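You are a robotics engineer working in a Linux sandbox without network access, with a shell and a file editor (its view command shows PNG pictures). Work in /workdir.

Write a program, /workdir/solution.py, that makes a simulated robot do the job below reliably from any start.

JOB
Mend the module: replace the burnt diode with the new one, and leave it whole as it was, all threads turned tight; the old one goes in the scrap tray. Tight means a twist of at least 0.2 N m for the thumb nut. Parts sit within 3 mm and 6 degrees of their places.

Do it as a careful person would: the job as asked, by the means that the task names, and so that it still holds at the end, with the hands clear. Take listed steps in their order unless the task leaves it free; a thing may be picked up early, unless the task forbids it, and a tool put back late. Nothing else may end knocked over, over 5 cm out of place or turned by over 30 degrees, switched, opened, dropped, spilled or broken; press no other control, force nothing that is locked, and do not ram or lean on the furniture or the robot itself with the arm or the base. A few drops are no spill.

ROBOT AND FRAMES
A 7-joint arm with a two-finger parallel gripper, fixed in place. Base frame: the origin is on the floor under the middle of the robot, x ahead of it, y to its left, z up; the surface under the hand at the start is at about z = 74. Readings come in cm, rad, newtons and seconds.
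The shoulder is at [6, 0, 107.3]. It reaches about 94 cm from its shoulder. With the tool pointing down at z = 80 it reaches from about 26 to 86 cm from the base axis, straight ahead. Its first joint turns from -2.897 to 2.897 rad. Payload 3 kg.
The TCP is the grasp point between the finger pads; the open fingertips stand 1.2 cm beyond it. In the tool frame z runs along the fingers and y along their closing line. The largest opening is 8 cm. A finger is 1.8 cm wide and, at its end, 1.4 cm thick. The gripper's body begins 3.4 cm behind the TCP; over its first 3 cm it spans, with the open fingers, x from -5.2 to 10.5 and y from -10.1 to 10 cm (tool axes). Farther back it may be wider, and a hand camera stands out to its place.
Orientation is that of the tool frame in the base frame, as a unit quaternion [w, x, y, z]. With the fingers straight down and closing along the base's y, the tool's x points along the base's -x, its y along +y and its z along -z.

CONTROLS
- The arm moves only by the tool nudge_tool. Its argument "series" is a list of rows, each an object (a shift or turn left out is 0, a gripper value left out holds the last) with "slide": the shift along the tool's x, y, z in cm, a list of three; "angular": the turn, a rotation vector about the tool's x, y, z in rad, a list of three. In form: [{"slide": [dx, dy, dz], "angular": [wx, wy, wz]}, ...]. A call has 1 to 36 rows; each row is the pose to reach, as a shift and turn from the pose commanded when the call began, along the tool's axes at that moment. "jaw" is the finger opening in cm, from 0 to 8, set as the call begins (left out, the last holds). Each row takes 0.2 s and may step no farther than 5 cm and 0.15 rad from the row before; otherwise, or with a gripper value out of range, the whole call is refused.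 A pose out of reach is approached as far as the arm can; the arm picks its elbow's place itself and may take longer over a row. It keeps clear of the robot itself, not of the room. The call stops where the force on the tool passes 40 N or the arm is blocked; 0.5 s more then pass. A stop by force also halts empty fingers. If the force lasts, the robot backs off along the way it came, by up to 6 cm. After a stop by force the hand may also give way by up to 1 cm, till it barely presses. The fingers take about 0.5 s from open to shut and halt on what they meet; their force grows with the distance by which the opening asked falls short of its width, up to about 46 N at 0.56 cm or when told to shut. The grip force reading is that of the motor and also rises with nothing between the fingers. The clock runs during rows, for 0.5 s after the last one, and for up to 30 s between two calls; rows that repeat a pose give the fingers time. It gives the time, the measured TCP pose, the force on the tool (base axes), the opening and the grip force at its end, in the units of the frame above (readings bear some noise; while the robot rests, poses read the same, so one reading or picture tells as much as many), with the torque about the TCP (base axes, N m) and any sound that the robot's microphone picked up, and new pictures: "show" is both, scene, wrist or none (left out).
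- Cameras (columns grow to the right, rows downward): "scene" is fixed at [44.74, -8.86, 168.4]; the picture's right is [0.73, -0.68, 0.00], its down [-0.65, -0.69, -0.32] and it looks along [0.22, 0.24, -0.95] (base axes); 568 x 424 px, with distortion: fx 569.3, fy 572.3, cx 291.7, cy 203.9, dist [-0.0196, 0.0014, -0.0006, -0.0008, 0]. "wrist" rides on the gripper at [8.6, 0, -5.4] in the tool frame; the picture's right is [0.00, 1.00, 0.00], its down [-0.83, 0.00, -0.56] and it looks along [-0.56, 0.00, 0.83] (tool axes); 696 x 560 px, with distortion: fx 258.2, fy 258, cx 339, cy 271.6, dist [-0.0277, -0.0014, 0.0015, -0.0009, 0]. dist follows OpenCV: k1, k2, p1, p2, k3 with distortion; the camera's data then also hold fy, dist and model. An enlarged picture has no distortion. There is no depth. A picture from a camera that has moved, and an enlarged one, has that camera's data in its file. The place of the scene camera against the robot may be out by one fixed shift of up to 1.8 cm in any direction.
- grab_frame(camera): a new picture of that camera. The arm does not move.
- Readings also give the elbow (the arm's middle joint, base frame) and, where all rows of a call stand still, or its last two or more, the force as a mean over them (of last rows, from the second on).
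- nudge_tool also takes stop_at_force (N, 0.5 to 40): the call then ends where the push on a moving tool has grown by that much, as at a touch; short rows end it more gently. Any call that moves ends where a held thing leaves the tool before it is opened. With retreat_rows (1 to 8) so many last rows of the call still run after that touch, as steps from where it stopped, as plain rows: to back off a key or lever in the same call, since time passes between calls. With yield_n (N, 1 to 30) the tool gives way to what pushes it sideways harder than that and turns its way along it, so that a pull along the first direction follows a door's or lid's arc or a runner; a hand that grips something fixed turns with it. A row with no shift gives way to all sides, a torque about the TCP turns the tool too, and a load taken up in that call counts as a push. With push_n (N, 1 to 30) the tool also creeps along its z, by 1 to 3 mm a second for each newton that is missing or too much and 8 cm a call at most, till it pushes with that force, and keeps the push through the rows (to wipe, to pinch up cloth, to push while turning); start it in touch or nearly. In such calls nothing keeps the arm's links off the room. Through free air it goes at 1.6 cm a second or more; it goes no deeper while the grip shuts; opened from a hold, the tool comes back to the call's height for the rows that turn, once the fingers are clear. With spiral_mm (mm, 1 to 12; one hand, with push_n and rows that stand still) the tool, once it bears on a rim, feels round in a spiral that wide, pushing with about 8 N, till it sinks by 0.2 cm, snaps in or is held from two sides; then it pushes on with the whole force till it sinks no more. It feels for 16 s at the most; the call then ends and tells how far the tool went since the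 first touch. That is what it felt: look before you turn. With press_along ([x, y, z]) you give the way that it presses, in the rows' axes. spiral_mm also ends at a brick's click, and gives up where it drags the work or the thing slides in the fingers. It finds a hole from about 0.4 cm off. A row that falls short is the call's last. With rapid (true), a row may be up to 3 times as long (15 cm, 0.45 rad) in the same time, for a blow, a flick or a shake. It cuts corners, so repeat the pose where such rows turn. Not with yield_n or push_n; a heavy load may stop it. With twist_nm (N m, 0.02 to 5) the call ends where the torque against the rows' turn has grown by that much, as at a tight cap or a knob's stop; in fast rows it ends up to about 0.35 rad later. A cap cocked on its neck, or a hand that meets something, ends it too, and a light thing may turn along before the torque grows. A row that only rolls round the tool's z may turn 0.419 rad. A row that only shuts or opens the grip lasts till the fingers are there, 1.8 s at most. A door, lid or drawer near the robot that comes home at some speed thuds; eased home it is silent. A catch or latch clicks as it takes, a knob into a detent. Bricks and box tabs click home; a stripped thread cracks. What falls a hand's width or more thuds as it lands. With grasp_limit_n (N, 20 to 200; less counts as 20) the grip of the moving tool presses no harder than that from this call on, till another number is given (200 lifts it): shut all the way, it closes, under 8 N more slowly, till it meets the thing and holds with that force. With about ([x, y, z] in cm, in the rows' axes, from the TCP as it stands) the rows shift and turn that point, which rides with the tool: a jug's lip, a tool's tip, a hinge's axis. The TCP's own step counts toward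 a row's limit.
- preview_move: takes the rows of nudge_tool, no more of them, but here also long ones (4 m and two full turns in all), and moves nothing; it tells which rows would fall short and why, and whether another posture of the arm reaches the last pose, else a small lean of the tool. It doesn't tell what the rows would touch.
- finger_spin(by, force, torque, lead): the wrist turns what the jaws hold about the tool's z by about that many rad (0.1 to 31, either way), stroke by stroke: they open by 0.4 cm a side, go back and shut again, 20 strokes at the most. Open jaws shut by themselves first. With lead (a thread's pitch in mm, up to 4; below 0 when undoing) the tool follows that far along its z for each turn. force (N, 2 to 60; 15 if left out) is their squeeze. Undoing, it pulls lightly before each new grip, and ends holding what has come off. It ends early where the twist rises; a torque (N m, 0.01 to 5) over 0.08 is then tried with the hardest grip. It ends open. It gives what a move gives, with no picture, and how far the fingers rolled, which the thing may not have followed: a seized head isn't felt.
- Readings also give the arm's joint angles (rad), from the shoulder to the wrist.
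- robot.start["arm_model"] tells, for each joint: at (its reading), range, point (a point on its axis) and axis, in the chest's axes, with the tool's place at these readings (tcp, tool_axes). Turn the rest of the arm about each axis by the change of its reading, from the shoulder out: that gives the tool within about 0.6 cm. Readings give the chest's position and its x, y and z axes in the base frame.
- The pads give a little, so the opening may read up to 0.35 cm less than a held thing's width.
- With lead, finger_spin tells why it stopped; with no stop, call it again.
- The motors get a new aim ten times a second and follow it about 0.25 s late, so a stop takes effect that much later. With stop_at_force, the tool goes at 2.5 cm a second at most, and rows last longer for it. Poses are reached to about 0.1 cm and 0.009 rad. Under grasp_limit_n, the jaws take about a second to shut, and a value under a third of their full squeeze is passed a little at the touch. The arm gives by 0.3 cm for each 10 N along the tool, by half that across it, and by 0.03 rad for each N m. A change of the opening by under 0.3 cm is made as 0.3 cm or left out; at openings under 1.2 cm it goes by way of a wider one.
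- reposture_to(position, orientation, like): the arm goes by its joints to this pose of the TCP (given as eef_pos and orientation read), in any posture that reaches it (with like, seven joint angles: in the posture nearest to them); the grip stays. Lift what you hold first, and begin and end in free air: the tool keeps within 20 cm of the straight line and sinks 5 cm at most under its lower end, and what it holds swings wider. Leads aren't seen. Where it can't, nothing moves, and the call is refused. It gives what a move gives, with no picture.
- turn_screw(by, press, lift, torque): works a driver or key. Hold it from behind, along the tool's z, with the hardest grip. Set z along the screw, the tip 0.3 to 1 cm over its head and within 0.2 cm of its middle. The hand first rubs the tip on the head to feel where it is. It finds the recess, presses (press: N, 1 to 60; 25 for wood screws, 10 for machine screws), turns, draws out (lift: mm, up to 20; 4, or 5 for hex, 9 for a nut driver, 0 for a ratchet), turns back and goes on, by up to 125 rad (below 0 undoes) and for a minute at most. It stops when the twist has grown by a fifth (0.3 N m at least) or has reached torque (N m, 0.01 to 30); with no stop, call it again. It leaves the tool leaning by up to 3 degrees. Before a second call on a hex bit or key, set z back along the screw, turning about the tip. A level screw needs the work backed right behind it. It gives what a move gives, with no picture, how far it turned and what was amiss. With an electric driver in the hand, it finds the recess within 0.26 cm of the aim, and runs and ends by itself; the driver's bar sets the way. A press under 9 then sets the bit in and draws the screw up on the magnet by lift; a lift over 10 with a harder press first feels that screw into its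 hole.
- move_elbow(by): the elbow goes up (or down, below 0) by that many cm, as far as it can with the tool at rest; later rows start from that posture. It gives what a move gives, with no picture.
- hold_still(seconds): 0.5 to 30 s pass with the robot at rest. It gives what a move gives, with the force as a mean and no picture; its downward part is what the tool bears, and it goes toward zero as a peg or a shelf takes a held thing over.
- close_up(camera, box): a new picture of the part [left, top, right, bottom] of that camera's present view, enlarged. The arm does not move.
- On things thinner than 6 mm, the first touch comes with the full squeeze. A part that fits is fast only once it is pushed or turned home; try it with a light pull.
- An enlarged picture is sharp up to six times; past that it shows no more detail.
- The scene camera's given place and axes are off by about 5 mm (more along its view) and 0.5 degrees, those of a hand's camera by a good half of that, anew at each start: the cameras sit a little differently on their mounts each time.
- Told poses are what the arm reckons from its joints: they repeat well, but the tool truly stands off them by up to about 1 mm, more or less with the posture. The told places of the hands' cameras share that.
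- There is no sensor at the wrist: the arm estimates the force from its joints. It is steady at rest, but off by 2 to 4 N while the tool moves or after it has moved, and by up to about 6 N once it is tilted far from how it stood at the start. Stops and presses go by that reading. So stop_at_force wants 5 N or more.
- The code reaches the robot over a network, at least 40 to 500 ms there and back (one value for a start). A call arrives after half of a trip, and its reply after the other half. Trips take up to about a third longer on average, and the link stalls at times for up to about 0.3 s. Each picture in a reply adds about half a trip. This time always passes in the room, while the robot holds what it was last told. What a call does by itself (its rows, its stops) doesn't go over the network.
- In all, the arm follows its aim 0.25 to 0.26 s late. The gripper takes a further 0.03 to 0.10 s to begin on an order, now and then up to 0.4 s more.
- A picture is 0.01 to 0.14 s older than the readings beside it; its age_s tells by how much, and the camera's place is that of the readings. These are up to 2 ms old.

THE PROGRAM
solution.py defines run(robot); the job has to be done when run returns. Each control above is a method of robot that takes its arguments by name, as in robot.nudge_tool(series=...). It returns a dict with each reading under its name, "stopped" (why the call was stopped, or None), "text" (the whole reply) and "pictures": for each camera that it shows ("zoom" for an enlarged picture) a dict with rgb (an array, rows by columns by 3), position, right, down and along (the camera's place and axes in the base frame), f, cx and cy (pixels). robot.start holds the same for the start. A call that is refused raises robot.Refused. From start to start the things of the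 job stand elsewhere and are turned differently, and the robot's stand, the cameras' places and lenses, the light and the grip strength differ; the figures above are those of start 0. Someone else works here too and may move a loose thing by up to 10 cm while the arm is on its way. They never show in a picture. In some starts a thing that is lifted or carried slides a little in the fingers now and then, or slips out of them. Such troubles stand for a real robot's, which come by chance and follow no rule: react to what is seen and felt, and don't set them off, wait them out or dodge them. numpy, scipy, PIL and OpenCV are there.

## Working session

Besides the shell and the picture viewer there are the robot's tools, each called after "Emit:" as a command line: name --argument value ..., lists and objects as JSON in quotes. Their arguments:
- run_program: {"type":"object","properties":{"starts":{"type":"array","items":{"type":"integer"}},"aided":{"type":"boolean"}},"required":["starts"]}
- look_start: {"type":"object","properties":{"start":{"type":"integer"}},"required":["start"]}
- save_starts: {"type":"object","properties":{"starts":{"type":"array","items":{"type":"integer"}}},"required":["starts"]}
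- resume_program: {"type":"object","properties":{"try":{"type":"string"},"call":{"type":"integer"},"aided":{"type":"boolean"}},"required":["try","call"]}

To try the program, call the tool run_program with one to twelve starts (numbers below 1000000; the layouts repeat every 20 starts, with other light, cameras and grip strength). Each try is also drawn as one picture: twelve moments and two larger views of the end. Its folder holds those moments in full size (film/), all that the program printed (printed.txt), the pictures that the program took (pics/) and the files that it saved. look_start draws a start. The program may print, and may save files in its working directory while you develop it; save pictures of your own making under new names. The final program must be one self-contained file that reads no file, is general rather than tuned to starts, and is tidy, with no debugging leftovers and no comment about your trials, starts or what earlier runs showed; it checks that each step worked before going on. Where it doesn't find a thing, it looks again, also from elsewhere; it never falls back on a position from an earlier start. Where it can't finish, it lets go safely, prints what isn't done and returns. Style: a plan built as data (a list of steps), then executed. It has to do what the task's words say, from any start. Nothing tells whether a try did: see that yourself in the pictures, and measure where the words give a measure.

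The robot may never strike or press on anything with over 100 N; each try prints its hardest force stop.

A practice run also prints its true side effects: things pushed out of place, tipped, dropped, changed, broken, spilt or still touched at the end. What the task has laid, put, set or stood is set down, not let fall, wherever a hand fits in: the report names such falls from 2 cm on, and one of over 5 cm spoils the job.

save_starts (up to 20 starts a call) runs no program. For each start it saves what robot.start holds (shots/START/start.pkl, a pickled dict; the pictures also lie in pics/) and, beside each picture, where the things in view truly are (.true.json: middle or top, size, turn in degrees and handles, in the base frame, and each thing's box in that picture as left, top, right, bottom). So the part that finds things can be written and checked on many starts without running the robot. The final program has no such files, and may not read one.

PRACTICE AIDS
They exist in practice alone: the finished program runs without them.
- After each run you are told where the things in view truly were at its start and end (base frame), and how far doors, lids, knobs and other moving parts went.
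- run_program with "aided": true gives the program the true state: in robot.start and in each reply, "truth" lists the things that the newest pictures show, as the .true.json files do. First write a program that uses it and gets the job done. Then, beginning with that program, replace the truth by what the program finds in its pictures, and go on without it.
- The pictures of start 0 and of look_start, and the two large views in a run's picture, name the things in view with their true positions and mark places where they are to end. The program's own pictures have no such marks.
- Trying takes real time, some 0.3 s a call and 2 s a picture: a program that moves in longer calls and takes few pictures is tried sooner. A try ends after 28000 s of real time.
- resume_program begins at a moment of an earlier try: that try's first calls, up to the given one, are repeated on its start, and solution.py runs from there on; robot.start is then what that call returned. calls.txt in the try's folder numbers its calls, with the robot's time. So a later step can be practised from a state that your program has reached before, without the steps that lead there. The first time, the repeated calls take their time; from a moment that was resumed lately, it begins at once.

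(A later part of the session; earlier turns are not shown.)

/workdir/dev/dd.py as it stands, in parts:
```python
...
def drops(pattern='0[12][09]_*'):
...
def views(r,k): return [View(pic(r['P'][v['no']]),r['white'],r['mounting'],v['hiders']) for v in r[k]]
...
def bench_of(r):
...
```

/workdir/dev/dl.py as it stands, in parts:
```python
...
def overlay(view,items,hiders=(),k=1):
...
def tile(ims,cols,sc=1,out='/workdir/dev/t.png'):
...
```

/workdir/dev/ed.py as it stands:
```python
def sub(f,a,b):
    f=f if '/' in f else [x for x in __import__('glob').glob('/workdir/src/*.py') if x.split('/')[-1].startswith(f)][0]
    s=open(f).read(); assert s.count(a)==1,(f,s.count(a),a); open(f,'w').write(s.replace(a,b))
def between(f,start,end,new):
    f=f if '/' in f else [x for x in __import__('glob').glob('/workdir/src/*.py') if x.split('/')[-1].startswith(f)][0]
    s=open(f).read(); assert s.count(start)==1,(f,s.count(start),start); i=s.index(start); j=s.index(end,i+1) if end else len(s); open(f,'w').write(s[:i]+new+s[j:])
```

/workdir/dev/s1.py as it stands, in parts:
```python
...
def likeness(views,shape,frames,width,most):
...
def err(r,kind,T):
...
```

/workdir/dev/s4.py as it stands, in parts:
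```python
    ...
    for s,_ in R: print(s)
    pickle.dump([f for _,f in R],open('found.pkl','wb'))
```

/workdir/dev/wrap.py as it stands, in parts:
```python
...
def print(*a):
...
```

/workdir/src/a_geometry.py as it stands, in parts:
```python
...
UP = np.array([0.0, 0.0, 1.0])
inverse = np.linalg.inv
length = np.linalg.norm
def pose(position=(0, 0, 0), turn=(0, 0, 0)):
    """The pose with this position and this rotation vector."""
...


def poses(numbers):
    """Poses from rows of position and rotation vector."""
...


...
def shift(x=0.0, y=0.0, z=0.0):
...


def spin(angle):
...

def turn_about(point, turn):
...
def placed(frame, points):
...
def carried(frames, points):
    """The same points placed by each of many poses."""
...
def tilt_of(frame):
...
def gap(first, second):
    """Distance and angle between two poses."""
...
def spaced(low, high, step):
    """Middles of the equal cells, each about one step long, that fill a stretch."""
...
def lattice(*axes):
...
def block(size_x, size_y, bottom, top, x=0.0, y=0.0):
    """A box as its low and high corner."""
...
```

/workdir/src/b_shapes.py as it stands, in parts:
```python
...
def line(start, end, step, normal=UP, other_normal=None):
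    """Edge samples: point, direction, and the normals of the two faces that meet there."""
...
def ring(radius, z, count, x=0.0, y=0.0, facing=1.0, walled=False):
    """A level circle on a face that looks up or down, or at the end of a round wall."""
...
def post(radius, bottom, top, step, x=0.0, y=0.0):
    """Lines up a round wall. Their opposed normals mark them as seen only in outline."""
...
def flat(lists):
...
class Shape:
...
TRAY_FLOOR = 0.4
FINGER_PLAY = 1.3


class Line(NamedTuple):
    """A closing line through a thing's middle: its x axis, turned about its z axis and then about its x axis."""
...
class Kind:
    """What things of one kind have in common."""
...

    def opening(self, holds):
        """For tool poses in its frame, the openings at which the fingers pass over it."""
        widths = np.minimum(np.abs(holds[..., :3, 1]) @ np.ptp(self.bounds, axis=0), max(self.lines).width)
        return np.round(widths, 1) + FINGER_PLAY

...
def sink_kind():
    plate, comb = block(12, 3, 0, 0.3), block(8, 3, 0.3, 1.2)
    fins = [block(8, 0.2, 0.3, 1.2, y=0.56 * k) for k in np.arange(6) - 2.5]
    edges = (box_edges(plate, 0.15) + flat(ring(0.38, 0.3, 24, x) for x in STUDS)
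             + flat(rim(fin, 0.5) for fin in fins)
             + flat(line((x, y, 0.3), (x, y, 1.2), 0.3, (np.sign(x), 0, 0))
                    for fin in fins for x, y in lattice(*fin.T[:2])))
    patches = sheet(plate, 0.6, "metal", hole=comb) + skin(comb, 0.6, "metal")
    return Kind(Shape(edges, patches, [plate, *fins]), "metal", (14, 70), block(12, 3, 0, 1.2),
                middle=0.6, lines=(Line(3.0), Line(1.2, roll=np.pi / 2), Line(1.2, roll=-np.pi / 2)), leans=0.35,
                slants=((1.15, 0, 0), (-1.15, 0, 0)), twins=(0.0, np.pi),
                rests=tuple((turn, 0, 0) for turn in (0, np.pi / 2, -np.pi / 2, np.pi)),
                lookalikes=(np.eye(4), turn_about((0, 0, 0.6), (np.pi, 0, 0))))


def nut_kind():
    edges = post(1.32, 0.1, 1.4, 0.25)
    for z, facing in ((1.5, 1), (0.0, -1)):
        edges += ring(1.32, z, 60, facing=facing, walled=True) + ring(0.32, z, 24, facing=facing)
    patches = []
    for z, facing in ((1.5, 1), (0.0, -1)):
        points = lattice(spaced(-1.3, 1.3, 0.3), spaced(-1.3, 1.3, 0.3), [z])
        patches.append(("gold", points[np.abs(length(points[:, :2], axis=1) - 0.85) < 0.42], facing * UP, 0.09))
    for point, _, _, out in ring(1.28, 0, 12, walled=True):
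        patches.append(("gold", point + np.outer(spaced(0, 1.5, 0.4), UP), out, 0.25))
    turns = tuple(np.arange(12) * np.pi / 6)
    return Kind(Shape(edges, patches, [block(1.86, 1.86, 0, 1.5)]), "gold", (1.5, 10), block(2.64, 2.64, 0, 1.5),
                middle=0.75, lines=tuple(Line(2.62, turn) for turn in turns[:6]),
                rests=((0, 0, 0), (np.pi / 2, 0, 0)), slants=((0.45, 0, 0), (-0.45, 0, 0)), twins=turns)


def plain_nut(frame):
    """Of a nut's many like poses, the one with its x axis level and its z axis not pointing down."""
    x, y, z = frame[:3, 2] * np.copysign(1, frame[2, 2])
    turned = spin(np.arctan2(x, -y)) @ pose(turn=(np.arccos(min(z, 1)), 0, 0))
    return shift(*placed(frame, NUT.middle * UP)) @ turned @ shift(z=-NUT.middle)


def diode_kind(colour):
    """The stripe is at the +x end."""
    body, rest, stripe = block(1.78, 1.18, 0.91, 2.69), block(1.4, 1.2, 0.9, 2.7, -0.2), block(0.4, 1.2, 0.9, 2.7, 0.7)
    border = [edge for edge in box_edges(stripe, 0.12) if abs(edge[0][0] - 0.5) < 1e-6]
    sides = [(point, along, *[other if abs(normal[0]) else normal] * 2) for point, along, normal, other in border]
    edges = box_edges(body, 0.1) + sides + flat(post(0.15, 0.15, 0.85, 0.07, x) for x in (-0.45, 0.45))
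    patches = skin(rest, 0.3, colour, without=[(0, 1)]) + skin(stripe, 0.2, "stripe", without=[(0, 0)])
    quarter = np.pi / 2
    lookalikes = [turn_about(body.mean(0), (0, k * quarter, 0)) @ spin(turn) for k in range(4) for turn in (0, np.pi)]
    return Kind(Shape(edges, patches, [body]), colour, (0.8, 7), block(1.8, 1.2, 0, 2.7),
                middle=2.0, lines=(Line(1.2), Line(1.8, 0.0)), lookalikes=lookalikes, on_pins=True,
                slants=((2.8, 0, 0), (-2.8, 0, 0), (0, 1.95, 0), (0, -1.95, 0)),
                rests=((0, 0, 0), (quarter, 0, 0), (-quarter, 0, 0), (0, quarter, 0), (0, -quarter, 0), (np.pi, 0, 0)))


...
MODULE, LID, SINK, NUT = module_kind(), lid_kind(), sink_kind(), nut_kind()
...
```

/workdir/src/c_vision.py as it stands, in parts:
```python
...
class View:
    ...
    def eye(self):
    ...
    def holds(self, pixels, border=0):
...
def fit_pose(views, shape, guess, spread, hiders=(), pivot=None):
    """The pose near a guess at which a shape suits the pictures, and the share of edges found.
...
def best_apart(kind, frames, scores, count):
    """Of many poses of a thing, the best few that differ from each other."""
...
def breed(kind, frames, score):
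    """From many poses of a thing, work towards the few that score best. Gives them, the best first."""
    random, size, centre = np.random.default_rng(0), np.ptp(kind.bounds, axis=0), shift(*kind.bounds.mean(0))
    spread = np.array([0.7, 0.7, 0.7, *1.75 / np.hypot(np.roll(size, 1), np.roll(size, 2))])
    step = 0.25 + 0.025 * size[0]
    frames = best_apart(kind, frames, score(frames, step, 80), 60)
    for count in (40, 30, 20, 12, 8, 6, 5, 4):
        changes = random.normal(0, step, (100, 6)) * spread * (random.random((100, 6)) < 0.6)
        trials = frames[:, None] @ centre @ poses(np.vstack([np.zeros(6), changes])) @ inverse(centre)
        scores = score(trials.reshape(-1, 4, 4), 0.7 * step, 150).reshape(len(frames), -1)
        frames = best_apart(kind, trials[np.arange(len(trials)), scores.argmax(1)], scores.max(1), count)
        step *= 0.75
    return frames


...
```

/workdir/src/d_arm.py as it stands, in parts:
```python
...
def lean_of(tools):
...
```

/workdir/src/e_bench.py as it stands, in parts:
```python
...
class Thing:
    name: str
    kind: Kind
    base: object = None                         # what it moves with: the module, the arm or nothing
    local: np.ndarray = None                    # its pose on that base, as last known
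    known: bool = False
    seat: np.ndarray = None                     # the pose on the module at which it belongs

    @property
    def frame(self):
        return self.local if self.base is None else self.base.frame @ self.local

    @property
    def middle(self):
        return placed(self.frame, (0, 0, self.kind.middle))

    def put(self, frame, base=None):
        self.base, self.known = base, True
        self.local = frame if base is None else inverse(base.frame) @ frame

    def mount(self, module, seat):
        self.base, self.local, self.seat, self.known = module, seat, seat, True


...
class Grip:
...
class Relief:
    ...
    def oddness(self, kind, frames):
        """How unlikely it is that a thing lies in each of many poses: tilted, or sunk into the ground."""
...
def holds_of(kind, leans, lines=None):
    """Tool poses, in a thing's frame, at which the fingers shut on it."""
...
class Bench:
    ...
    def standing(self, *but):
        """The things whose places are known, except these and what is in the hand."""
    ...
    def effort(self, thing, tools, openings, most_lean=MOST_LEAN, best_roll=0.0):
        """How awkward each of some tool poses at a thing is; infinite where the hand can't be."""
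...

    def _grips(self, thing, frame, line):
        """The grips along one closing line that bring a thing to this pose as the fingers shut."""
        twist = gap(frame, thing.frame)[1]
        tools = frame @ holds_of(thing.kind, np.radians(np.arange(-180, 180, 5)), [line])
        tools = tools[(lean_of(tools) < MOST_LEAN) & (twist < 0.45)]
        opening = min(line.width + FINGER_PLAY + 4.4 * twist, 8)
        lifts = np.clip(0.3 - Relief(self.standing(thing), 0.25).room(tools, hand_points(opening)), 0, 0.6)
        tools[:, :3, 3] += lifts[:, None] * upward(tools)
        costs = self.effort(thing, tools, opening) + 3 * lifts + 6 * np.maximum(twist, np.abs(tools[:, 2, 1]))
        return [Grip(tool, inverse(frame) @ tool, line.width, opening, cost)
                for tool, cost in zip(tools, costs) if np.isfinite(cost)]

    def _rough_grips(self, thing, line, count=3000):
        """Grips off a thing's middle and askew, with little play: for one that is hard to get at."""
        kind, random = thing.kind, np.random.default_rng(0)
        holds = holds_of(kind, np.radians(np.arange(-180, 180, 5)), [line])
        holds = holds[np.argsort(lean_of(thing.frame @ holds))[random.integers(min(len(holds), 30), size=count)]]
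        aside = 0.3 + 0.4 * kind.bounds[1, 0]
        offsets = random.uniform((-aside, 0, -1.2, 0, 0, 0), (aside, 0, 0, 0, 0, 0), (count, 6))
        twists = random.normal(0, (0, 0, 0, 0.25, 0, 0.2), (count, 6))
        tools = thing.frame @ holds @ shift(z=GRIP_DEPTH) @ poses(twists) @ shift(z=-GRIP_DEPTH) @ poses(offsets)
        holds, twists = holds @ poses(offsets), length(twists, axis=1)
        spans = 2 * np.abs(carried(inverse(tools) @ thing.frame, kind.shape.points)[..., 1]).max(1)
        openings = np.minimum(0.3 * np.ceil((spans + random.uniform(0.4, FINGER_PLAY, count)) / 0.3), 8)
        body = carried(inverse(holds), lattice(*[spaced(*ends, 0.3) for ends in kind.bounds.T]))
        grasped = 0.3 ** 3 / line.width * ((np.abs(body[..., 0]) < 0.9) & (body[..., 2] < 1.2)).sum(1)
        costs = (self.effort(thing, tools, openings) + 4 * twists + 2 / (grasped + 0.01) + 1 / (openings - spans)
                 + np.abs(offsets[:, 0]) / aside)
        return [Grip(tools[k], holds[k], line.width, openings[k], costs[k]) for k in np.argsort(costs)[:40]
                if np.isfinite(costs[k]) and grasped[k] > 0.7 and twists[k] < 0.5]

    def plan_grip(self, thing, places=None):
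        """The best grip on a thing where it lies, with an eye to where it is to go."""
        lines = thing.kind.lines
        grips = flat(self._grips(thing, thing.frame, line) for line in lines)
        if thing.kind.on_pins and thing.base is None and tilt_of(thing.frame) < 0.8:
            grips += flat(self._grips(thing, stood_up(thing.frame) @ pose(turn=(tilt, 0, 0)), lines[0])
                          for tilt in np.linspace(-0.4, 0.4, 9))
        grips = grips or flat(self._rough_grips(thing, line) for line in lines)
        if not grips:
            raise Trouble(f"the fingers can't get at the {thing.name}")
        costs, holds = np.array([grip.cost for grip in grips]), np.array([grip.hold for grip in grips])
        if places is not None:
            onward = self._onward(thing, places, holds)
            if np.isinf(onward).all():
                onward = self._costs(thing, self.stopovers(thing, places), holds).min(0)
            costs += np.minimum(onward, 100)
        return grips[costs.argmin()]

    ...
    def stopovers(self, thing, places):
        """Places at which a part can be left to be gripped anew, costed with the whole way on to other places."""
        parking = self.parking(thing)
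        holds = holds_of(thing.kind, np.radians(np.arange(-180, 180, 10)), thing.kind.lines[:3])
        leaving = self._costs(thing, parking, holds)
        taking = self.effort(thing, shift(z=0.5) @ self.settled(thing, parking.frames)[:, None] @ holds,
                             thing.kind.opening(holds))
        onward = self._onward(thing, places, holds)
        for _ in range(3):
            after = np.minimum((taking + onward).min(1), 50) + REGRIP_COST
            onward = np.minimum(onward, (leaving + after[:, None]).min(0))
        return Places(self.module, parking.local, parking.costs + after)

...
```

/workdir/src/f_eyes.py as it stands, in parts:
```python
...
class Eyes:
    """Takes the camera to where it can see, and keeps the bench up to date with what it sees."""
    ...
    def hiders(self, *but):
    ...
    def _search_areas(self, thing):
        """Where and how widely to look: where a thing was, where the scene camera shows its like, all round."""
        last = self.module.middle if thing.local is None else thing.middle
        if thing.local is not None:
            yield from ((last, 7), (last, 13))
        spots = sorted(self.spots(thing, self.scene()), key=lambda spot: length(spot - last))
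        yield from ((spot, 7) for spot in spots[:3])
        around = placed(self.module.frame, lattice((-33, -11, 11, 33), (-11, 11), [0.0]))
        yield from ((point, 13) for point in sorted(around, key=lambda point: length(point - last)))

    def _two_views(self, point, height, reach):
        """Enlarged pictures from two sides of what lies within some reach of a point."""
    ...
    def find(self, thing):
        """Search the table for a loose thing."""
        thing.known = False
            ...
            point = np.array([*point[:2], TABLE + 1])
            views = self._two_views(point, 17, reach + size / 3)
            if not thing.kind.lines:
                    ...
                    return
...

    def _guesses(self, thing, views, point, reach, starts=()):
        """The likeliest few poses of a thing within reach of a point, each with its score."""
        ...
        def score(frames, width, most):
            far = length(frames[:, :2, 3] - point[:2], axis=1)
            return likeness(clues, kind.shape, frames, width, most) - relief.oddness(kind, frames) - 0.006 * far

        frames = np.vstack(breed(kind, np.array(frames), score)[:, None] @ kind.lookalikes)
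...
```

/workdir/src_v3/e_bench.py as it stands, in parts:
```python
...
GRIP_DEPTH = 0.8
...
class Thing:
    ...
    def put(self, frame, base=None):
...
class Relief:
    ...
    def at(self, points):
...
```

```bash
cd /workdir/dev && python - <<'E'
from ed import *
between('b_','def nut_kind','def plain_nut','''def nut_kind():
    """A knurled wheel on a narrow collar."""
    edges = (post(1.32, 0.6, 1.4, 0.2) + ring(1.32, 1.5, 60, walled=True) + ring(0.32, 1.5, 24)
             + ring(1.32, 0.5, 60, facing=-1, walled=True) + post(0.8, 0.05, 0.45, 0.2)
             + ring(0.8, 0, 48, facing=-1, walled=True) + ring(0.32, 0, 24, facing=-1))
    grid = lattice(spaced(-1.3, 1.3, 0.3), spaced(-1.3, 1.3, 0.3), [0.0])
    radii = length(grid, axis=1)
    patches = [("gold", grid[(radii > inner) & (radii < outer)] + z * UP, facing * UP, 0.09)
               for inner, outer, z, facing in ((0.43, 1.27, 1.5, 1), (0.8, 1.27, 0.5, -1), (0.43, 0.8, 0, -1))]
    for point, _, _, out in ring(1.28, 0, 12, walled=True):
        patches.append(("gold", point + np.outer(spaced(0.5, 1.5, 0.33), UP), out, 0.22))
    shape = Shape(edges, patches, [block(1.86, 1.86, 0.5, 1.5), block(1.1, 1.1, 0, 0.5)])
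    return Kind(shape, "gold", (1.5, 10), block(2.64, 2.64, 0, 1.5), middle=0.75, lines=(Line(2.62, 0.0),),
                rests=ROLLED, slants=((0.45, 0, 0), (-0.45, 0, 0)), twins=tuple(np.arange(12) * np.pi / 6),
                lookalikes=(np.eye(4), *(turn_about(z * UP, (np.pi, 0, 0)) for z in (0.75, 1.0))))


''')
sub('b_','''                rests=tuple((turn, 0, 0) for turn in (0, np.pi / 2, -np.pi / 2, np.pi)),
''','')
sub('b_','slants=((1.15, 0, 0), (-1.15, 0, 0)), twins','rests=ROLLED, slants=((1.15, 0, 0), (-1.15, 0, 0)), twins')
sub('b_','rests=((0, 0, 0), (quarter, 0, 0), (-quarter, 0, 0), (0, quarter, 0), (0, -quarter, 0), (np.pi, 0, 0)))','rests=(*ROLLED, (0, quarter, 0), (0, -quarter, 0)))')
sub('b_','FINGER_PLAY = 1.3\n','FINGER_PLAY = 1.3\nROLLED = tuple((turn, 0, 0) for turn in (0, np.pi / 2, -np.pi / 2, np.pi))\n')
between('b_','def plain_nut','def diode_kind','''def plain_nut(frame):
    """Of a nut's many like poses, the one with its x axis level."""
    return shift(*frame[:3, 3]) @ spin(np.arctan2(frame[0, 2], -frame[1, 2])) @ pose(turn=(tilt_of(frame), 0, 0))


''')
sub('e_','''    def _grips(self, thing, frame, line):
        """The grips along one closing line that bring a thing to this pose as the fingers shut."""
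        twist = gap(frame, thing.frame)[1]
''','''    def _grips(self, thing, frame, line):
        """The grips along one closing line that bring a thing to this pose as the fingers shut."""
        twist = 0.0 if thing.kind is NUT else gap(frame, thing.frame)[1]
''')
sub('e_','''        lines = thing.kind.lines
        grips = flat(self._grips(thing, thing.frame, line) for line in lines)
''','''        lines, turns = thing.kind.lines, NUT.twins[:6] if thing.kind is NUT else [0.0]
        grips = flat(self._grips(thing, thing.frame @ spin(turn), line) for turn in turns for line in lines)
''')
sub('e_',', thing.kind.lines[:3])',')')
sub('e_','''        openings = np.minimum(0.3 * np.ceil((spans + random.uniform(0.4, FINGER_PLAY, count)) / 0.3), 8)
''','''        openings = 0.3 * np.ceil((spans + random.uniform(0.4, FINGER_PLAY, count)) / 0.3)
''')
sub('e_','''        return [Grip(tools[k], holds[k], line.width, openings[k], costs[k]) for k in np.argsort(costs)[:40]
                if np.isfinite(costs[k]) and grasped[k] > 0.7 and twists[k] < 0.5]''','''        costs[(grasped < 0.7) | (twists > 0.5) | (openings > 8)] = np.inf
        return [Grip(tools[k], holds[k], line.width, openings[k], costs[k])
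                for k in np.argsort(costs)[:40] if np.isfinite(costs[k])]''')
sub('f_','''yield from ((last, 7), (last, 13))''','''yield from ((last, reach) for reach in (4, 8, 13))''')
sub('f_','(spot, 7) for spot','(spot, 5) for spot')
sub('f_','self._two_views(point, 17, reach + size / 3)','self._two_views(point, 7 + reach + size / 2, reach + size / 3)')
E
export OMP_NUM_THREADS=1 OPENBLAS_NUM_THREADS=1; python s4.py 30 | sed 's/ 0\.[0-9]*:[0-9.]* 0\.[0-9]*:[0-9.]* ->/ ->/' | grep -E "^019|020_6|NOGRIP" | cut -c1-110
```

```text
020_2 burnt  0.61:0.1 0.51:1.0 -> True d0.12 t1.9 sh 0.89 lk 0.64 NOGRIP 3+4s
020_2 other  0.45:0.4 0.42:1.0 -> True d0.11 t0.0 sh 0.66 lk 0.42 NOGRIP 3+3s
020_3 heat s 0.76:0.1 0.76:0.1 -> True d0.01 t0.0 sh 0.76 lk 0.75 NOGRIP 4+4s
020_3 new di 0.29:0.7 0.27:1.3 -> True d0.12 t1.0 sh 0.91 lk 0.52 NOGRIP 3+3s
020_6 lid    0.64:0.1 0.49:0.7 -> True d0.07 t0.2 sh 0.88 lk 0.73 grip w5.6 o7.5 lean 0.43 y-0.41 c3.6 2+4s
019_0 first  0.65:0.1 0.52:0.6 -> True d0.07 t0.0 MOUNT sh 0.32 lk 0.50 grip w2.62 o3.9 lean 0.00 y0.00 c0.0 2
019_0 second 0.59:0.1 0.45:0.1 -> True d0.06 t0.0 sh 0.80 lk 0.63 grip w2.62 o3.9 lean 0.00 y0.00 c0.2 2+3s
019_0 lid    0.49:0.1 0.24:1.2 -> True d0.10 t0.0 MOUNT sh 0.79 lk 0.43 grip w5.6 o6.9 lean 0.00 y0.00 c0.1 2+
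019_1 first  0.69:0.1 0.51:0.4 -> True d0.09 t0.0 sh 0.88 lk 0.72 grip w2.62 o3.9 lean 0.00 y0.00 c0.0 2+2s
019_1 second 0.61:0.1 0.44:0.1 -> True d0.07 t0.0 sh 0.78 lk 0.69 grip w2.62 o3.9 lean 0.00 y-0.00 c0.2 2+3s
019_10 first 0.63:0.2 0.49:0.6 -> True d0.14 t0.0 MOUNT sh 0.49 lk 0.56 grip w2.62 o3.9 lean 0.00 y0.00 c0.0 2
019_10 secon 0.60:0.1 0.46:0.6 -> True d0.14 t0.0 sh 0.83 lk 0.59 grip w2.62 o3.9 lean 0.00 y-0.00 c0.0 2+2s
019_11 first 0.47:0.5 0.45:0.2 -> True d0.07 t1.8 sh 0.74 lk 0.62 grip w2.62 o3.9 lean 0.14 y-0.13 c1.4 2+2s
019_11 secon 0.60:0.1 0.46:0.6 -> True d0.11 t0.0 sh 0.87 lk 0.59 grip w2.62 o3.9 lean 0.00 y-0.00 c0.0 2+2s
019_13 first 0.68:0.1 0.53:0.5 -> True d0.06 t0.0 MOUNT sh 0.75 lk 0.66 grip w2.62 o3.9 lean 0.00 y0.00 c0.0 2
019_13 secon 0.61:0.0 0.48:0.0 -> True d0.07 t0.0 sh 0.77 lk 0.65 grip w2.62 o3.9 lean 0.00 y-0.00 c0.0 2+2s
019_2 first  0.64:0.0 0.50:0.4 -> True d0.06 t0.0 MOUNT sh 0.29 lk 0.53 grip w2.62 o3.9 lean 0.00 y0.00 c0.0 2
019_2 second 0.63:0.1 0.50:0.4 -> True d0.15 t0.0 sh 0.73 lk 0.66 grip w2.62 o3.9 lean 0.00 y0.00 c0.0 2+2s
019_3 first  0.63:0.2 0.50:0.6 -> True d0.04 t0.0 MOUNT sh 0.35 lk 0.50 grip w2.62 o3.9 lean 0.00 y0.00 c0.0 2
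019_3 second 0.62:0.2 0.45:0.2 -> True d0.18 t0.0 sh 0.85 lk 0.69 grip w2.62 o3.9 lean 0.00 y0.00 c0.1 2+2s
019_4 first  0.65:0.1 0.50:0.2 -> True d0.15 t0.0 sh 0.75 lk 0.59 grip w2.62 o3.9 lean 0.00 y0.00 c0.6 2+3s
019_4 second 0.57:0.1 0.45:0.5 -> True d0.13 t0.1 sh 0.90 lk 0.63 grip w2.62 o3.9 lean 0.02 y0.02 c0.3 2+2s
019_6 first  0.66:0.1 0.51:0.6 -> True d0.08 t0.0 MOUNT sh 0.35 lk 0.53 grip w2.62 o3.9 lean 0.00 y0.00 c0.0 2
019_6 second 0.44:0.2 0.29:0.6 -> True d0.10 t0.0 sh 0.87 lk 0.50 grip w2.62 o3.9 lean 0.17 y0.00 c1.1 2+3s
019_7 first  0.64:0.1 0.51:0.5 -> True d0.05 t0.0 MOUNT sh 0.76 lk 0.65 grip w2.62 o3.9 lean 0.00 y0.00 c0.0 3
019_7 second 0.63:0.1 0.54:0.4 -> True d0.10 t0.0 sh 0.84 lk 0.72 grip w2.62 o3.9 lean 0.00 y-0.00 c0.2 2+2s
019_8 first  0.64:0.1 0.51:0.6 -> True d0.09 t0.0 MOUNT sh 0.19 lk 0.43 grip w2.62 o3.9 lean 0.00 y0.00 c0.0 2
019_8 second 0.64:0.2 0.49:0.1 -> True d0.13 t0.0 sh 0.74 lk 0.67 grip w2.62 o3.9 lean 0.00 y-0.00 c0.0 2+2s
019_9 first  0.43:0.6 0.39:0.4 -> False d2.59 t46.8 2+2s
019_9 second 0.66:0.1 0.48:0.4 -> True d0.08 t0.0 sh 0.78 lk 0.68 grip w2.62 o3.9 lean 0.00 y-0.00 c0.0 2+2s
```

```bash
cd /workdir/dev && python - <<'E'
from dd import *
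from s1 import err
D={r['id']:r for r in drops('019*')}; ims=[]
for k in ('019_9 first nut',):
    r=D[k]; b,t=bench_of(r); e=Eyes.__new__(Eyes); e.bench=b; e.module=b.module; V=views(r,'close')
    G=e._guesses(t,V,np.array(r['truth']['centre']),1.5)
    for T,sc in G[:2]:
        T=plain_nut(T); F,s=fit_pose(V,NUT.shape,T,(0.2,0.2,0.2,0.1,.16,.16),e.hiders(t),shift(*placed(T,(0,0,.75)))); print(k,sc,s,err(r,NUT,T),err(r,NUT,F))
        for v in V: ims.append(overlay(v,[(NUT.shape,F)],e.hiders(t))[80:480,100:600])
tile(ims,4,0.6)
F=pickle.load(open('found.pkl','rb')); D=drops('020*')
for i in (8,10,16):
    r=D[i]; b,t=bench_of(r); t.put(F[i]); L=inverse(b.module.frame)@t.frame; print(r['id'],'\n',L[:3],[ (o.name,(inverse(b.module.frame)@o.frame)[:3,3].round(1)) for o in b.standing(t) if length(o.middle-t.middle)<8])
E
```

```text
019_9 first nut 0.40583687057260903 0.6094890510948905 (np.float64(0.3338343003886118), np.float64(24.603882330537388)) (np.float64(0.12802746225834702), np.float64(3.0797231757010834))
019_9 first nut 0.37172435417997424 0.4578313253012048 (np.float64(0.5309106076173346), np.float64(28.261424969842253)) (np.float64(0.48784974660971697), np.float64(23.534796942538478))
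020_2 burnt diode 
 [[ 0.934 -0.025  0.358 -0.28 ]
 [ 0.358  0.085 -0.93   0.258]
 [-0.007  0.996  0.089  2.484]] [('module', array([0., 0., 0.])), ('sound diode', array([-2.7,  0. ,  1.1])), ('other sound diode', array([ 2.7, -0. ,  1.1]))]
020_2 other sound diode 
 [[-0.974 -0.    -0.228  9.717]
 [ 0.228 -0.    -0.974  0.596]
 [-0.    -1.     0.     1.2  ]] [('second nut', array([11.5, -1.7,  0.6]))]
020_3 new diode 
 [[ 1.     0.004  0.002 -1.804]
 [-0.001  0.643 -0.766  1.476]
 [-0.004  0.766  0.643  1.829]] [('module', array([-0.,  0.,  0.])), ('second nut', array([ 1.1, -6.4,  0.6])), ('sound diode', array([-2.5, -1.4,  1.2]))]
```

View /workdir/dev/t.png

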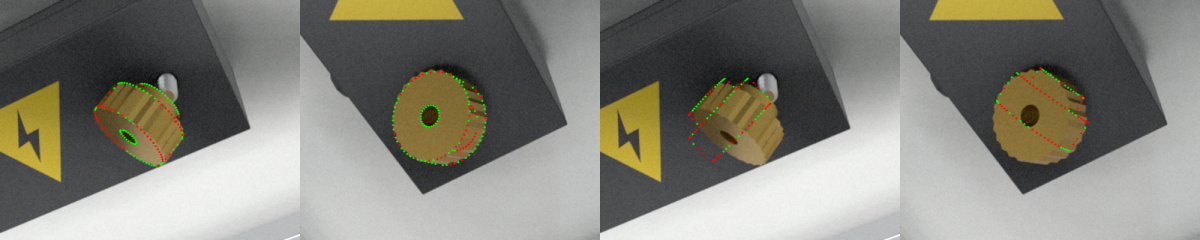

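```bash
cd /workdir/dev && python - <<'E'
from ed import *
sub('c_','''    frames = best_apart(kind, frames, score(frames, step, 80), 60)
''','''    tilts = random.normal(0, 2 * step, (len(frames), 6)) * spread * (0, 0, 0, 1, 1, 1)
    frames = np.vstack([frames, frames @ centre @ poses(tilts) @ inverse(centre)])
    frames = best_apart(kind, frames, score(frames, step, 80), 60)
''')
sub('f_','''            far = length(frames[:, :2, 3] - point[:2], axis=1)
            return likeness(clues, kind.shape, frames, width, most) - relief.oddness(kind, frames) - 0.006 * far
''','''            doubt = relief.oddness(kind, frames) + 0.006 * length(frames[:, :2, 3] - point[:2], axis=1)
            return likeness(clues, kind.shape, frames, width, most) - min(reach / 8, 1) * doubt
''')
between('e_','    def _rough_grips','    def plan_grip','''    def _rough_grips(self, thing, line, count=20000):
        """Grips off a thing's middle and askew, with little play: for one that is hard to get at."""
        kind, random = thing.kind, np.random.default_rng(0)
        holds = holds_of(kind, np.radians(np.arange(-180, 180, 5)), [line])
        holds = holds[np.argsort(lean_of(thing.frame @ holds))[(random.geometric(0.1, count) - 1) % len(holds)]]
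        aside = 0.6 + 0.35 * kind.bounds[1, 0]
        offsets = poses(random.uniform((-aside, 0, -1.2, 0, 0, 0), (aside, 0, 0, 0, 0, 0), (count, 6)))
        twists = random.uniform(-1, 1, (count, 6)) * (0, 0, 0, 0.4, 0, 0.45)
        tools = thing.frame @ holds @ shift(z=GRIP_DEPTH) @ poses(twists) @ shift(z=-GRIP_DEPTH) @ offsets
        spans = 2 * np.abs(carried(inverse(tools) @ thing.frame, kind.shape.points[::3])[..., 1]).max(1)
        openings = np.minimum(0.3 * np.ceil((spans + random.uniform(0.3, FINGER_PLAY, count)) / 0.3), 8)
        costs = (self.effort(thing, tools, openings) + 4 * length(twists, axis=1) + 1 / np.maximum(openings - spans, 0.01)
                 + np.abs(offsets[:, 0, 3]) / aside - offsets[:, 2, 3])
        inside, grips = lattice(*[spaced(*ends, 0.3) for ends in kind.shape.boxes[0].T]), []
        for k in np.argsort(costs)[:300]:
            between = placed(inverse(holds[k] @ offsets[k]), inside)
            area = 0.3 ** 3 / line.width * ((np.abs(between[:, 0]) < 0.9) & (between[:, 2] < 1.2)).sum()
            if costs[k] < 20 and area > 0.5:
                grips.append(Grip(tools[k], holds[k] @ offsets[k], line.width, openings[k], costs[k] + 2 / area))
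        return grips

''')
sub('e_','kind.shape.boxes[0].T]','(kind.body or [kind.bounds])[0].T]')
sub('e_','(kind.body or [kind.bounds])[0].T]','kind.body.T]')
sub('b_','''    def opening(self, holds):''','''    @property
    def body(self):
        """The box round its solid parts."""
        return np.array([np.min(self.shape.boxes, (0, 1)), np.max(self.shape.boxes, (0, 1))])

    def opening(self, holds):''')
E
export OMP_NUM_THREADS=1 OPENBLAS_NUM_THREADS=1; python s4.py 30 > s4.out; grep -E "019_9|020_6|NOGRIP|False|o[23]\.[047] " s4.out | cut -c1-140; grep -c "True d0.[012]" s4.out; wc -l s4.out; sed -n 1,200p fake.py | head -150
```

```text
020_1 heat s 0.65:0.2 0.64:0.3 0.62:0.5 0.61:0.3 -> True d0.43 t11.9 sh 0.67 lk 0.57 grip w1.2 o3.0 lean 0.02 y-0.02 c3.5 5+5s
020_2 other  0.36:2.7 0.37:1.1 0.35:1.0 0.33:1.7 -> True d0.11 t0.0 sh 0.66 lk 0.42 NOGRIP 4+5s
020_3 heat s 0.76:0.1 0.72:0.2 0.64:3.3 0.63:2.0 -> True d0.11 t0.5 sh 0.82 lk 0.79 NOGRIP 5+4s
020_3 burnt  0.71:0.2 0.58:0.9 0.49:0.5 0.45:0.4 -> True d0.12 t0.0 sh 0.88 lk 0.71 grip w1.8 o3.0 lean 0.03 y-0.03 c4.6 3+5s
020_3 other  0.71:0.1 0.51:0.8 0.50:0.6 0.50:0.6 -> True d0.09 t0.0 sh 0.85 lk 0.77 grip w1.2 o2.4 lean 0.09 y0.01 c3.0 4+5s
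020_6 lid    0.64:0.1 0.49:1.1 0.43:1.6 0.42:0.5 -> True d0.07 t0.2 sh 0.88 lk 0.73 grip w5.6 o7.8 lean 0.44 y-0.39 c3.7 3+3s
019_9 first  0.48:0.1 0.43:0.6 0.42:0.9 0.39:0.9 -> True d0.08 t0.2 sh 0.81 lk 0.62 grip w2.62 o3.9 lean 0.05 y-0.03 c0.4 3+2s
019_9 second 0.66:0.1 0.49:0.4 0.36:0.6 0.35:0.6 -> True d0.08 t0.0 sh 0.78 lk 0.69 grip w2.62 o3.9 lean 0.00 y-0.00 c0.1 2+3s
44
46 s4.out
"""crude offline stand-in: python fake.py seed [fault=step:kind ...]"""
import sys, os
sys.path.insert(0,'/workdir/dev')
from dl import *
G={}; exec(compile(source()+open('/workdir/dev/wrap.py').read(),'sol','exec'),G)
def boxf(b,col):
    out=[]
    for ax in range(3):
        for sd in (0,1):
            a,c=(ax+1)%3,(ax+2)%3; q=np.zeros((4,3)); q[:,ax]=b[sd,ax]; q[:,a]=b[[0,1,1,0],a]; q[:,c]=b[[0,0,1,1],c]
            out.append((q if sd else q[::-1],col))
    return out
def disc(r,z,col,x=0,y=0,n=20,up=True):
    a=np.arange(n)*2*np.pi/n; q=np.c_[x+r*np.cos(a),y+r*np.sin(a),np.full(n,z)]; return [(q if up else q[::-1],col)]
def cyl(r,z0,z1,col,x=0,y=0,n=12):
    t=disc(r,z1,col,x,y,n)[0][0]; b=t*[1,1,0]+[0,0,z0]
    return [(t,col),(b[::-1],col)]+[(np.array([b[i],b[(i+1)%n],t[(i+1)%n],t[i]]),col) for i in range(n)]
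DK,GO,PA,TA,ME=(42,42,42),(170,125,35),(180,180,175),(130,100,72),(130,133,136)
def dio(col): return boxf(block(1.4,1.2,.9,2.7,-.2),col)+boxf(block(.4,1.2,.9,2.7,.7),(135,135,135))+cyl(.15,0,.9,(190,150,90),-.45,n=8)+cyl(.15,0,.9,(190,150,90),.45,n=8)
MESH={'module':boxf(BACK_SHEET,PA)+flat(boxf(w,(140,142,145)) for w in walls(FRAME,BACK_SHEET))+boxf(block(13.58,5.58,.6,1.0),(25,25,25))+flat(boxf(w,DK) for w in walls(BOX_BASE,block(13,5,0,1)))+boxf(SOCKET_STRIP,(65,68,70))+flat(cyl(.3,3.8,6.15,ME,x)+cyl(.2,6.15,6.3,(170,170,170),x)+cyl(.6,1,3.8,DK,x) for x in STUDS),
 'lid':boxf(LID.bounds,DK)+[(np.array([(-2,-1.64,3.205),(2,-1.64,3.205),(0,1.78,3.205)]),(190,150,20))]+flat(disc(.38,3.205,(90,70,50),x) for x in STUDS),
 'heat sink':flat(boxf(b,ME) for b in SINK.shape.boxes)+flat(disc(.38,.305,(80,60,40),x) for x in STUDS),
 'nut':cyl(1.32,0,1.5,GO,n=24)+disc(.32,1.505,(70,40,10))+disc(.32,-.005,(70,40,10),up=False),
 'diode':dio(DK),'burnt diode':dio((85,48,32)),
 'scrap tray':flat(boxf(b,(190,150,20)) for b in TRAY.solids),'holder':boxf(HOLDER.bounds,(60,100,170)),
 'leaflet':[(np.array([(-21,0,0),(21,0,0),(21,14,26),(-21,14,26.)]),PA)],
 'table':boxf(block(130,62,-2,0,x=18,y=14),TA)}
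KIND={'module':MODULE,'lid':LID,'heat sink':SINK,'nut':NUT,'diode':DIODE,'burnt diode':BURNT_DIODE,'scrap tray':TRAY,'holder':HOLDER,'leaflet':LEAFLET}
def render(cam,f,cx,cy,size,items):
    W,H=size; im=np.zeros((H,W,3),np.float32)+(50,60,85); zb=np.full((H,W),1e9,np.float32); B=inverse(cam)
    for T,mesh in items:
        L=B@T
        for q,col in mesh:
            p=q@L[:3,:3].T+L[:3,3]; n=np.cross(p[1]-p[0],p[2]-p[1]); n/=length(n); d=n@p[0]
            if d>=0 or p[:,2].max()<1: continue
            if p[:,2].min()<1:
                o=[]
                for a,b in zip(p,np.roll(p,-1,0)):
                    if a[2]>=1: o.append(a)
                    if (a[2]>=1)!=(b[2]>=1): o.append(a+(b-a)*(1-a[2])/(b[2]-a[2]))
                p=np.array(o)
            px=p[:,:2]/p[:,2:]*f+(cx,cy); x0,y0=np.clip(px.min(0)-1,0,size).astype(int); x1,y1=np.clip(px.max(0)+2,0,size).astype(int)
            if x1<=x0 or y1<=y0: continue
            X,Y=np.meshgrid(np.arange(x0,x1,dtype=np.float32),np.arange(y0,y1,dtype=np.float32),sparse=True); m=np.ones((y1-y0,x1-x0),bool)
            for a,b in zip(px,np.roll(px,-1,0)): m&=(b[0]-a[0])*(Y-a[1])-(b[1]-a[1])*(X-a[0])<=0
            z=d/(n[0]*(X-cx)/f+n[1]*(Y-cy)/f+n[2]+1e-12); m&=z<zb[y0:y1,x0:x1]; zb[y0:y1,x0:x1][m]=z[m]
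            wn=cam[:3,:3]@n; im[y0:y1,x0:x1][m]=np.array(col)*(0.68+0.32*wn[2]+0.1*wn[0]+0.05*wn[1])
    return np.clip(cv2.GaussianBlur(im,(0,0),.7)+np.random.normal(0,1.2,(H,W,1)),0,255).astype(np.uint8)
class Fake:
    class Refused(Exception): pass
    def __init__(s,seed,faults=()):
        r=s.rng=np.random.default_rng(seed); s.faults=list(faults); s.clock=0; s.notes=[]; s.pics=[]
        d=pickle.load(open(f'/workdir/shots/{seed%20}/start.pkl','rb')); s.scene=d['pictures']['scene']
        tr={t['name']:t for t in json.load(open(f'/workdir/shots/{seed%20}/pics/000_scene.true.json'))['things'] if 'centre' in t}
        m=tr['upturned module']; M=tp(*m['centre'][:2],m['yaw']); di=tr['diode']; s.T={}
        def add(n,k,T): s.T[n]=Thing(n,KIND[k],None,T,True); s.T[n].mesh=MESH[k]
        add('module','module',M); s.table=M
        s.way=spin(np.pi*r.integers(2)); s.slot=r.integers(3)
        s.seats={'lid':shift(z=LID_SEAT),'heat sink':shift(z=SINK_SEAT)}
        for n,T in s.seats.items(): add(n,n,M@T)
        for i,x in enumerate(STUDS): add(f'nut{i}','nut',M@shift(x,0,NUT_SEAT))
        for i,x in enumerate(SOCKETS): add('burnt' if i==s.slot else f'd{i}','burnt diode' if i==s.slot else 'diode',M@shift(x,0,DIODE_SEAT)@s.way)
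        add('new','diode',tp(*di['centre'][:2],di['yaw'] if seed<20 else r.uniform(0,360)))
        add('scrap tray','scrap tray',M@shift(27,r.uniform(-3,8)))
        for _ in range(50):
            add('holder','holder',M@shift(-23,r.uniform(-1,10)))
            if length(s.T['holder'].middle-s.T['new'].middle)>7: break
        for _ in range(200):
            add('leaflet','leaflet',M@shift(r.uniform(-12,15),r.uniform(21,30))@spin(r.uniform(-.2,.2)))
            p=placed(inverse(s.T['leaflet'].frame),s.T['new'].middle)
            if p[1]<-7 or p[0]<-28: break
        s.tool=s.cmd=pose(d['eef_pos'])@DOWNWARD; s.w=8; s.held=None; s.thread={'nut0':0.,'nut1':0.}
        s.on=np.eye(4); s.on[:3,:3]=Rotation.from_matrix(np.array([[0,1,0],[-.829,0,-.559],[-.559,0,.829]]).T).as_matrix(); s.on[:3,3]=(8.6,0,-5.4)
        s.mount=pose(r.normal(0,.15,3),r.normal(0,.003,3)); s.smount=pose(r.normal(0,.7,3),r.normal(0,.005,3))
        s.start=s.reply(); s.start['pictures']={c:s.shot(c) for c in('scene','wrist')}
    def shot(s,c,box=None):
        items=[(t.frame,t.mesh) for t in s.T.values()]+[(s.table,MESH['table']),(s.tool,flat(boxf(b,(35,35,35) if i<2 else (140,150,155)) for i,b in enumerate(finger_boxes(s.w)))+boxf(grown(PALM,-.15),(150,150,155)))]
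        if c=='scene': told=View(s.scene).told; f,cx,cy,size,mt=s.scene['f'],s.scene['cx'],s.scene['cy'],(568,424),s.smount
        else: told=s.tool@s.on; f,cx,cy,size,mt=258,339,271.6,(696,560),s.mount
        if box: k=696/(box[2]-box[0]); f,cx,cy=f*k,(cx-box[0])*k,(cy-box[1])*k
        p=dict(rgb=render(told@mt,f,cx,cy,size,items),position=told[:3,3],right=told[:3,0],down=told[:3,1],along=told[:3,2],f=f,cx=cx,cy=cy); s.pics.append(p['rgb']); return p
    def truth(s):
        nm=lambda n,t:{'module':'upturned module','lid':'diode box lid','burnt':'burnt diode','holder':'diode holder'}.get(n,'thumb nut' if t.kind is NUT else 'diode' if t.kind is DIODE else n)
        return [dict(name=nm(n,t),centre=placed(t.frame,(0,0,3.15) if n=='module' else t.kind.bounds.mean(0)),yaw=np.degrees(yaw_of(t.frame)),tilt=round(np.degrees(np.arccos(np.clip(t.frame[2,2],-1,1))))) for n,t in s.T.items()]
    def reply(s,stopped=None,text=''):
        q=Rotation.from_matrix(s.tool[:3,:3]).as_quat(); s.clock+=.8
        return {'eef_pos':s.tool[:3,3].round(2).tolist(),'orientation':[q[3],*q[:3]],'grip_width':round(s.w,2),'finger_force':0,'wrist_force':[],'joint angles':[0]*6+[round(posture(s.tool)[2]+ROLL_MIDDLE,2)],'stopped':stopped,'text':'chest axes\n'+text+(stopped or ''),'clock':s.clock,'pictures':{}}
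    def grab_frame(s,camera): return {'pictures':{camera:s.shot(camera)},'truth':s.truth()}
    def close_up(s,camera,box):
        assert 0<=box[0]<box[2]<=696 and 0<=box[1]<box[3]<=560,box
        return {'pictures':{'zoom':s.shot(camera,box)},'truth':s.truth()}
    def note(s,*a):
        m=f"{s.clock:.0f}s "+' '.join(map(str,a))
        if not s.notes or s.notes[-1].split(' ',1)[1]!=m.split(' ',1)[1]: s.notes.append(m); G['log']('!!!!',*a)
    def others(s,t): return [o for o in s.T.values() if o is not t]
    def gap_below(s,t,pushed=False):
        L=inverse(s.T['module'].frame)@t.frame; z=L[2,3]
        if L[2,2]>.99:
            if t.name in s.seats and max(min(length(placed(L,(x,0,0))[:2]-(u,0)) for u in STUDS) for x in STUDS)<.18: return z-s.seats[t.name][2,3]
            if t.kind is NUT and min(length(L[:2,3]-(u,0)) for u in STUDS)<.14: return z-NUT_FREE
            if t.name in('new','burnt') and length(L[:2,3]-(SOCKETS[s.slot],0))<.3 and abs(L[1,0])<.1: return z-(DIODE_SEAT if pushed or z<1.9 else 2.0)
        pts=surface(grown(t.kind.bounds,-.001),.5)
        return Relief(s.others(t),-0.1).room(t.frame[None],pts)[0]
    def drop(s,t,wild=False,opening=8):
        if wild:
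            rest=t.kind.rests[s.rng.integers(len(t.kind.rests))]
            for _ in range(100):
                t.local=shift(*t.middle[:2]+s.rng.normal(0,1,2),90)@spin(yaw_of(t.frame)+s.rng.normal(0,.15 if len(t.kind.rests)==1 else 2))@t.kind.resting(rest)
                lv=Relief(s.others(t),1.0).at(placed(t.frame,surface(t.kind.bounds,.7)))
                if np.ptp(lv)<.01: break
        elif t.kind.on_pins and t.frame[2,2]>.85 and not (t.frame[2,3]>74.9 and t.frame[2,3]<76.3):
            L=inverse(s.T['module'].frame)@t.frame; d=11-abs(L[1,3]); toward=L[1,2]*np.sign(L[1,3])
            if opening<2.0: t.local=stood_up(t.frame)
            elif toward>0.02 and .62+1.4*toward<d<1.12 and abs(L[0,0])>.98:
                th=np.interp(d,[.6,.92,1.15],[0,.218,.35]); t.local=stood_up(t.frame)@pose(turn=(-th*np.sign(L[1,3])*np.sign(L[0,0]),0,0)); t.local[2,3]=74.6; s.note('propped',round(np.degrees(th))); return
            else:
                sg=s.rng.choice([-1,1]) if d>3 or d<0 else np.sign(L[1,3])*np.sign(L[0,0]); t.local=stood_up(t.frame)@shift(0,-sg*2,1)@t.kind.resting((sg*np.pi/2,0,0)); s.note('toppled',t.name,round(d,2),round(toward,2)); t.local=shift(z=-s.gap_below(t))@t.local; return
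        elif t.frame[2,2]>.85: t.local=shift(*t.frame[:3,3]+UP*.01)@spin(yaw_of(t.frame))
        g=s.gap_below(t); t.local=shift(z=-g)@t.local
        if g>.8: s.note('fell',t.name,round(g,1),G['_six'](t.frame))
    def jaw(s,w):
        if s.held and w>s.w:
            t=s.held; s.held=None
            if t.name not in s.thread: s.drop(t,opening=w)
        if not s.held and w<s.w:
            for t in s.T.values():
                L=inverse(s.tool)@t.frame; c=placed(L,(0,0,t.kind.middle))
                if t.kind.grips and abs(c[0])<1.1 and abs(c[1])<s.w/2 and -.6<c[2]<1.5:
                    a,wd=max(t.kind.grips,key=lambda g:abs((L@spin(g[0]))[1,0]))
                    if w>=wd: continue
                    if t.name not in s.thread and t.name not in('burnt',):
                        ax=(L@spin(a))[:3,0]; ax=ax*np.sign(ax[1]); L=shift(c[0],0,c[2])@pose(turn=np.cross(ax,(0,1,0)))@shift(*-c)@L; t.local=s.tool@L
                    s.held,s.L,s.w=t,L,wd-.07; s.lifted=0; return
        if not s.held: s.w=w
    def step(s,T,guard):
        st,bend,roll=posture(T)
        if st>71.9 or abs(roll)>2.9 or bend<-.6: s.note('short',st,bend,roll); return 'short'
        old=s.tool; t=s.held; turn=wrapped(stance_of(T)[3]-stance_of(old)[3]) 
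        if t and t.name not in s.thread and t.kind is NUT and turn<-.01 and abs(s.gap_below(t))<.12 and abs(t.frame[2,3]-80)<.15: s.thread[t.name]=40.; s.snap(t)
        if t and t.name in s.thread:
            s.thread[t.name]=max(0,s.thread[t.name]+turn); s.snap(t); s.tool=T
            if length((placed(T,(0,0,.8))-t.middle)[:2])>.4: s.note('dragging nut')
            return
        s.tool=T
        if t:
            t.local=T@s.L; L=inverse(s.T['module'].frame)@t.frame
            if t.kind.on_pins and L[2,2]>.98 and L[2,3]<1.2 and 9<abs(L[1,3])<11.5:
                over=abs(L[1,3])+.6+1.4*L[1,2]*np.sign(L[1,3])-11
                if over>0: s.T['module'].local=s.T['module'].frame@shift(y=over*np.sign(L[1,3]))
                g=L[2,3]-.6
```

```bash
cd /workdir/dev && sed -n 151,215p fake.py | cut -c1-260
```

```text
            else: g=s.gap_below(t)
            if g<-.05 and T[2,3]<old[2,3]-1e-4 and (guard or g<-.25):
                s.tool=shift(z=-g)@T; t.local=s.tool@s.L
                if not guard: s.note('rammed with',t.name,round(g,2))
                return 'stopped: force'
            s.lifted+=length(T[:3,3]-old[:3,3])
            for f in s.faults:
                if f[1]==t.name and f[0] in('slip','slide') and s.lifted>float(f[2]):
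                    s.faults.remove(f); s.note('FAULT',f)
                    if f[0]=='slip': s.held=None; s.w=0; s.drop(t,True); return 'stopped: the held thing left the tool'
                    s.L=shift(.3,0,.8+.3)@pose(turn=(0,float(f[3]),0))@shift(z=-.8)@s.L; t.local=T@s.L; break
        for f in s.faults:
            if f[0]=='move' and s.clock>float(f[2]) and length(s.T[f[1]].middle-T[:3,3])<float(f[3]):
                s.faults.remove(f); o=s.T[f[1]]; s.note('FAULT',f); keep=o.frame
                for _ in range(200):
                    D=shift(*s.rng.uniform(-7,7,2)); o.local=D@keep; pts=placed(o.frame,surface(o.kind.bounds,1))
                    if f[1]=='module' or (Relief(s.others(o),1.5).at(pts).max()==TABLE and length((o.middle-SHOULDER)[:2])<86): break
                if f[1]=='module':
                    for x in s.others(o):
                        if (np.abs(placed(inverse(keep),x.middle)[:2])<(17,12)).all() and x is not s.held: x.local=D@x.local
                break
        near=[o for o in s.T.values() if o is not t and not (o.kind.grips and length(o.middle-T[:3,3])<1.2+o.kind.middle*0+4 and abs(placed(inverse(T),o.middle)[1])<.6 and abs(placed(inverse(T),o.middle)[0])<1.5+4*np.sin(lean_of(T)))]
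        s.k=getattr(s,'k',0)+1
        if T[2,3]<100 and (guard or s.k%2):
            r=Relief(near,-0.1).room(T[None],hand_points(s.w))[0]
            if r<-.05:
                if not guard: s.note('hand collides',T[:3,3].round(0))
                else: s.tool=old; return 'stopped: force'
    def snap(s,t):
        M=s.T['module'].frame; u=min(STUDS,key=lambda u:length(placed(M,(u,0,6))-t.frame[:3,3])); t.local=M@shift(u,0,NUT_SEAT+min(s.thread[t.name],41)*.1/6.283)
    def nudge_tool(s,series,jaw=None,stop_at_force=None,push_n=None,**kw):
        if not 1<=len(series)<=36: raise s.Refused('rows')
        P=[pose(r.get('slide',(0,0,0)),r.get('angular',(0,0,0))) for r in series]
        for a,b in zip([np.eye(4)]+P,P):
            d,an=gap(a,b); pure=length(turn_of(inverse(a)@b)[:2])<1e-6
            if d>5 or an>(.419 if pure and d<.05 else .15): raise s.Refused(f'step {d} {an}')
        if jaw is not None: assert 0<=jaw<=8; s.jaw(jaw)
        if push_n:
            if s.held: g=s.gap_below(s.held,push_n>15); s.tool=shift(z=-g)@s.tool; s.held.local=s.tool@s.L
            s.cmd=s.tool; return s.reply('stopped: sank')
        base=s.cmd
        for p in P:
            s.clock+=.2; why=s.step(base@p,stop_at_force)
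            if why: s.cmd=s.tool; return s.reply(None if why=='short' else why)
        s.cmd=base@P[-1]; return s.reply()
    def finger_spin(s,by,**kw):
        s.jaw(0); t=s.held; s.clock+=20; text=''
        if t and t.name in s.thread:
            a=np.clip(s.thread[t.name]-by,0,42); s.tool=shift(z=(a-s.thread[t.name])*.1/6.283)@s.tool; s.thread[t.name]=a; s.snap(t); s.cmd=s.tool
            if a>=42: del s.thread[t.name]; s.L=inverse(s.tool)@t.frame; return s.reply(text='stopped: it has come off its thread and is still held')
            if a<=0: text='stopped: the twist at the wrist rose to the torque asked for'
        s.jaw(3.9); return s.reply(text=text)
    def verdict(s):
        M=s.T['module'].frame; bad=[]
        for n,T in {**s.seats,'new':shift(SOCKETS[s.slot],0,DIODE_SEAT)@s.way}.items():
            d,a=gap(M@T,s.T[n].frame)
            if d>.3 or a>.1: bad.append((n,round(d,2),round(a,2)))
        if s.thread!={'nut0':0,'nut1':0}: bad.append(s.thread)
        if (np.abs(placed(inverse(s.T['scrap tray'].frame),s.T['burnt'].middle))>(5,4,3)).any(): bad.append('burnt')
        return bad or 'OK'
if __name__=='__main__':
    seed=int(sys.argv[1]); f=Fake(seed,[a.split(':') for a in sys.argv[2:]]); out=f'/workdir/dev/fk/{seed}'; os.makedirs(out,exist_ok=True)
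    G['run'](f,out); print('seed',seed,f.verdict(),f.notes[:14]); pickle.dump([cv2.imencode('.jpg',p[...,::-1])[1] for p in f.pics],open(out+'/pics.pkl','wb'))
```

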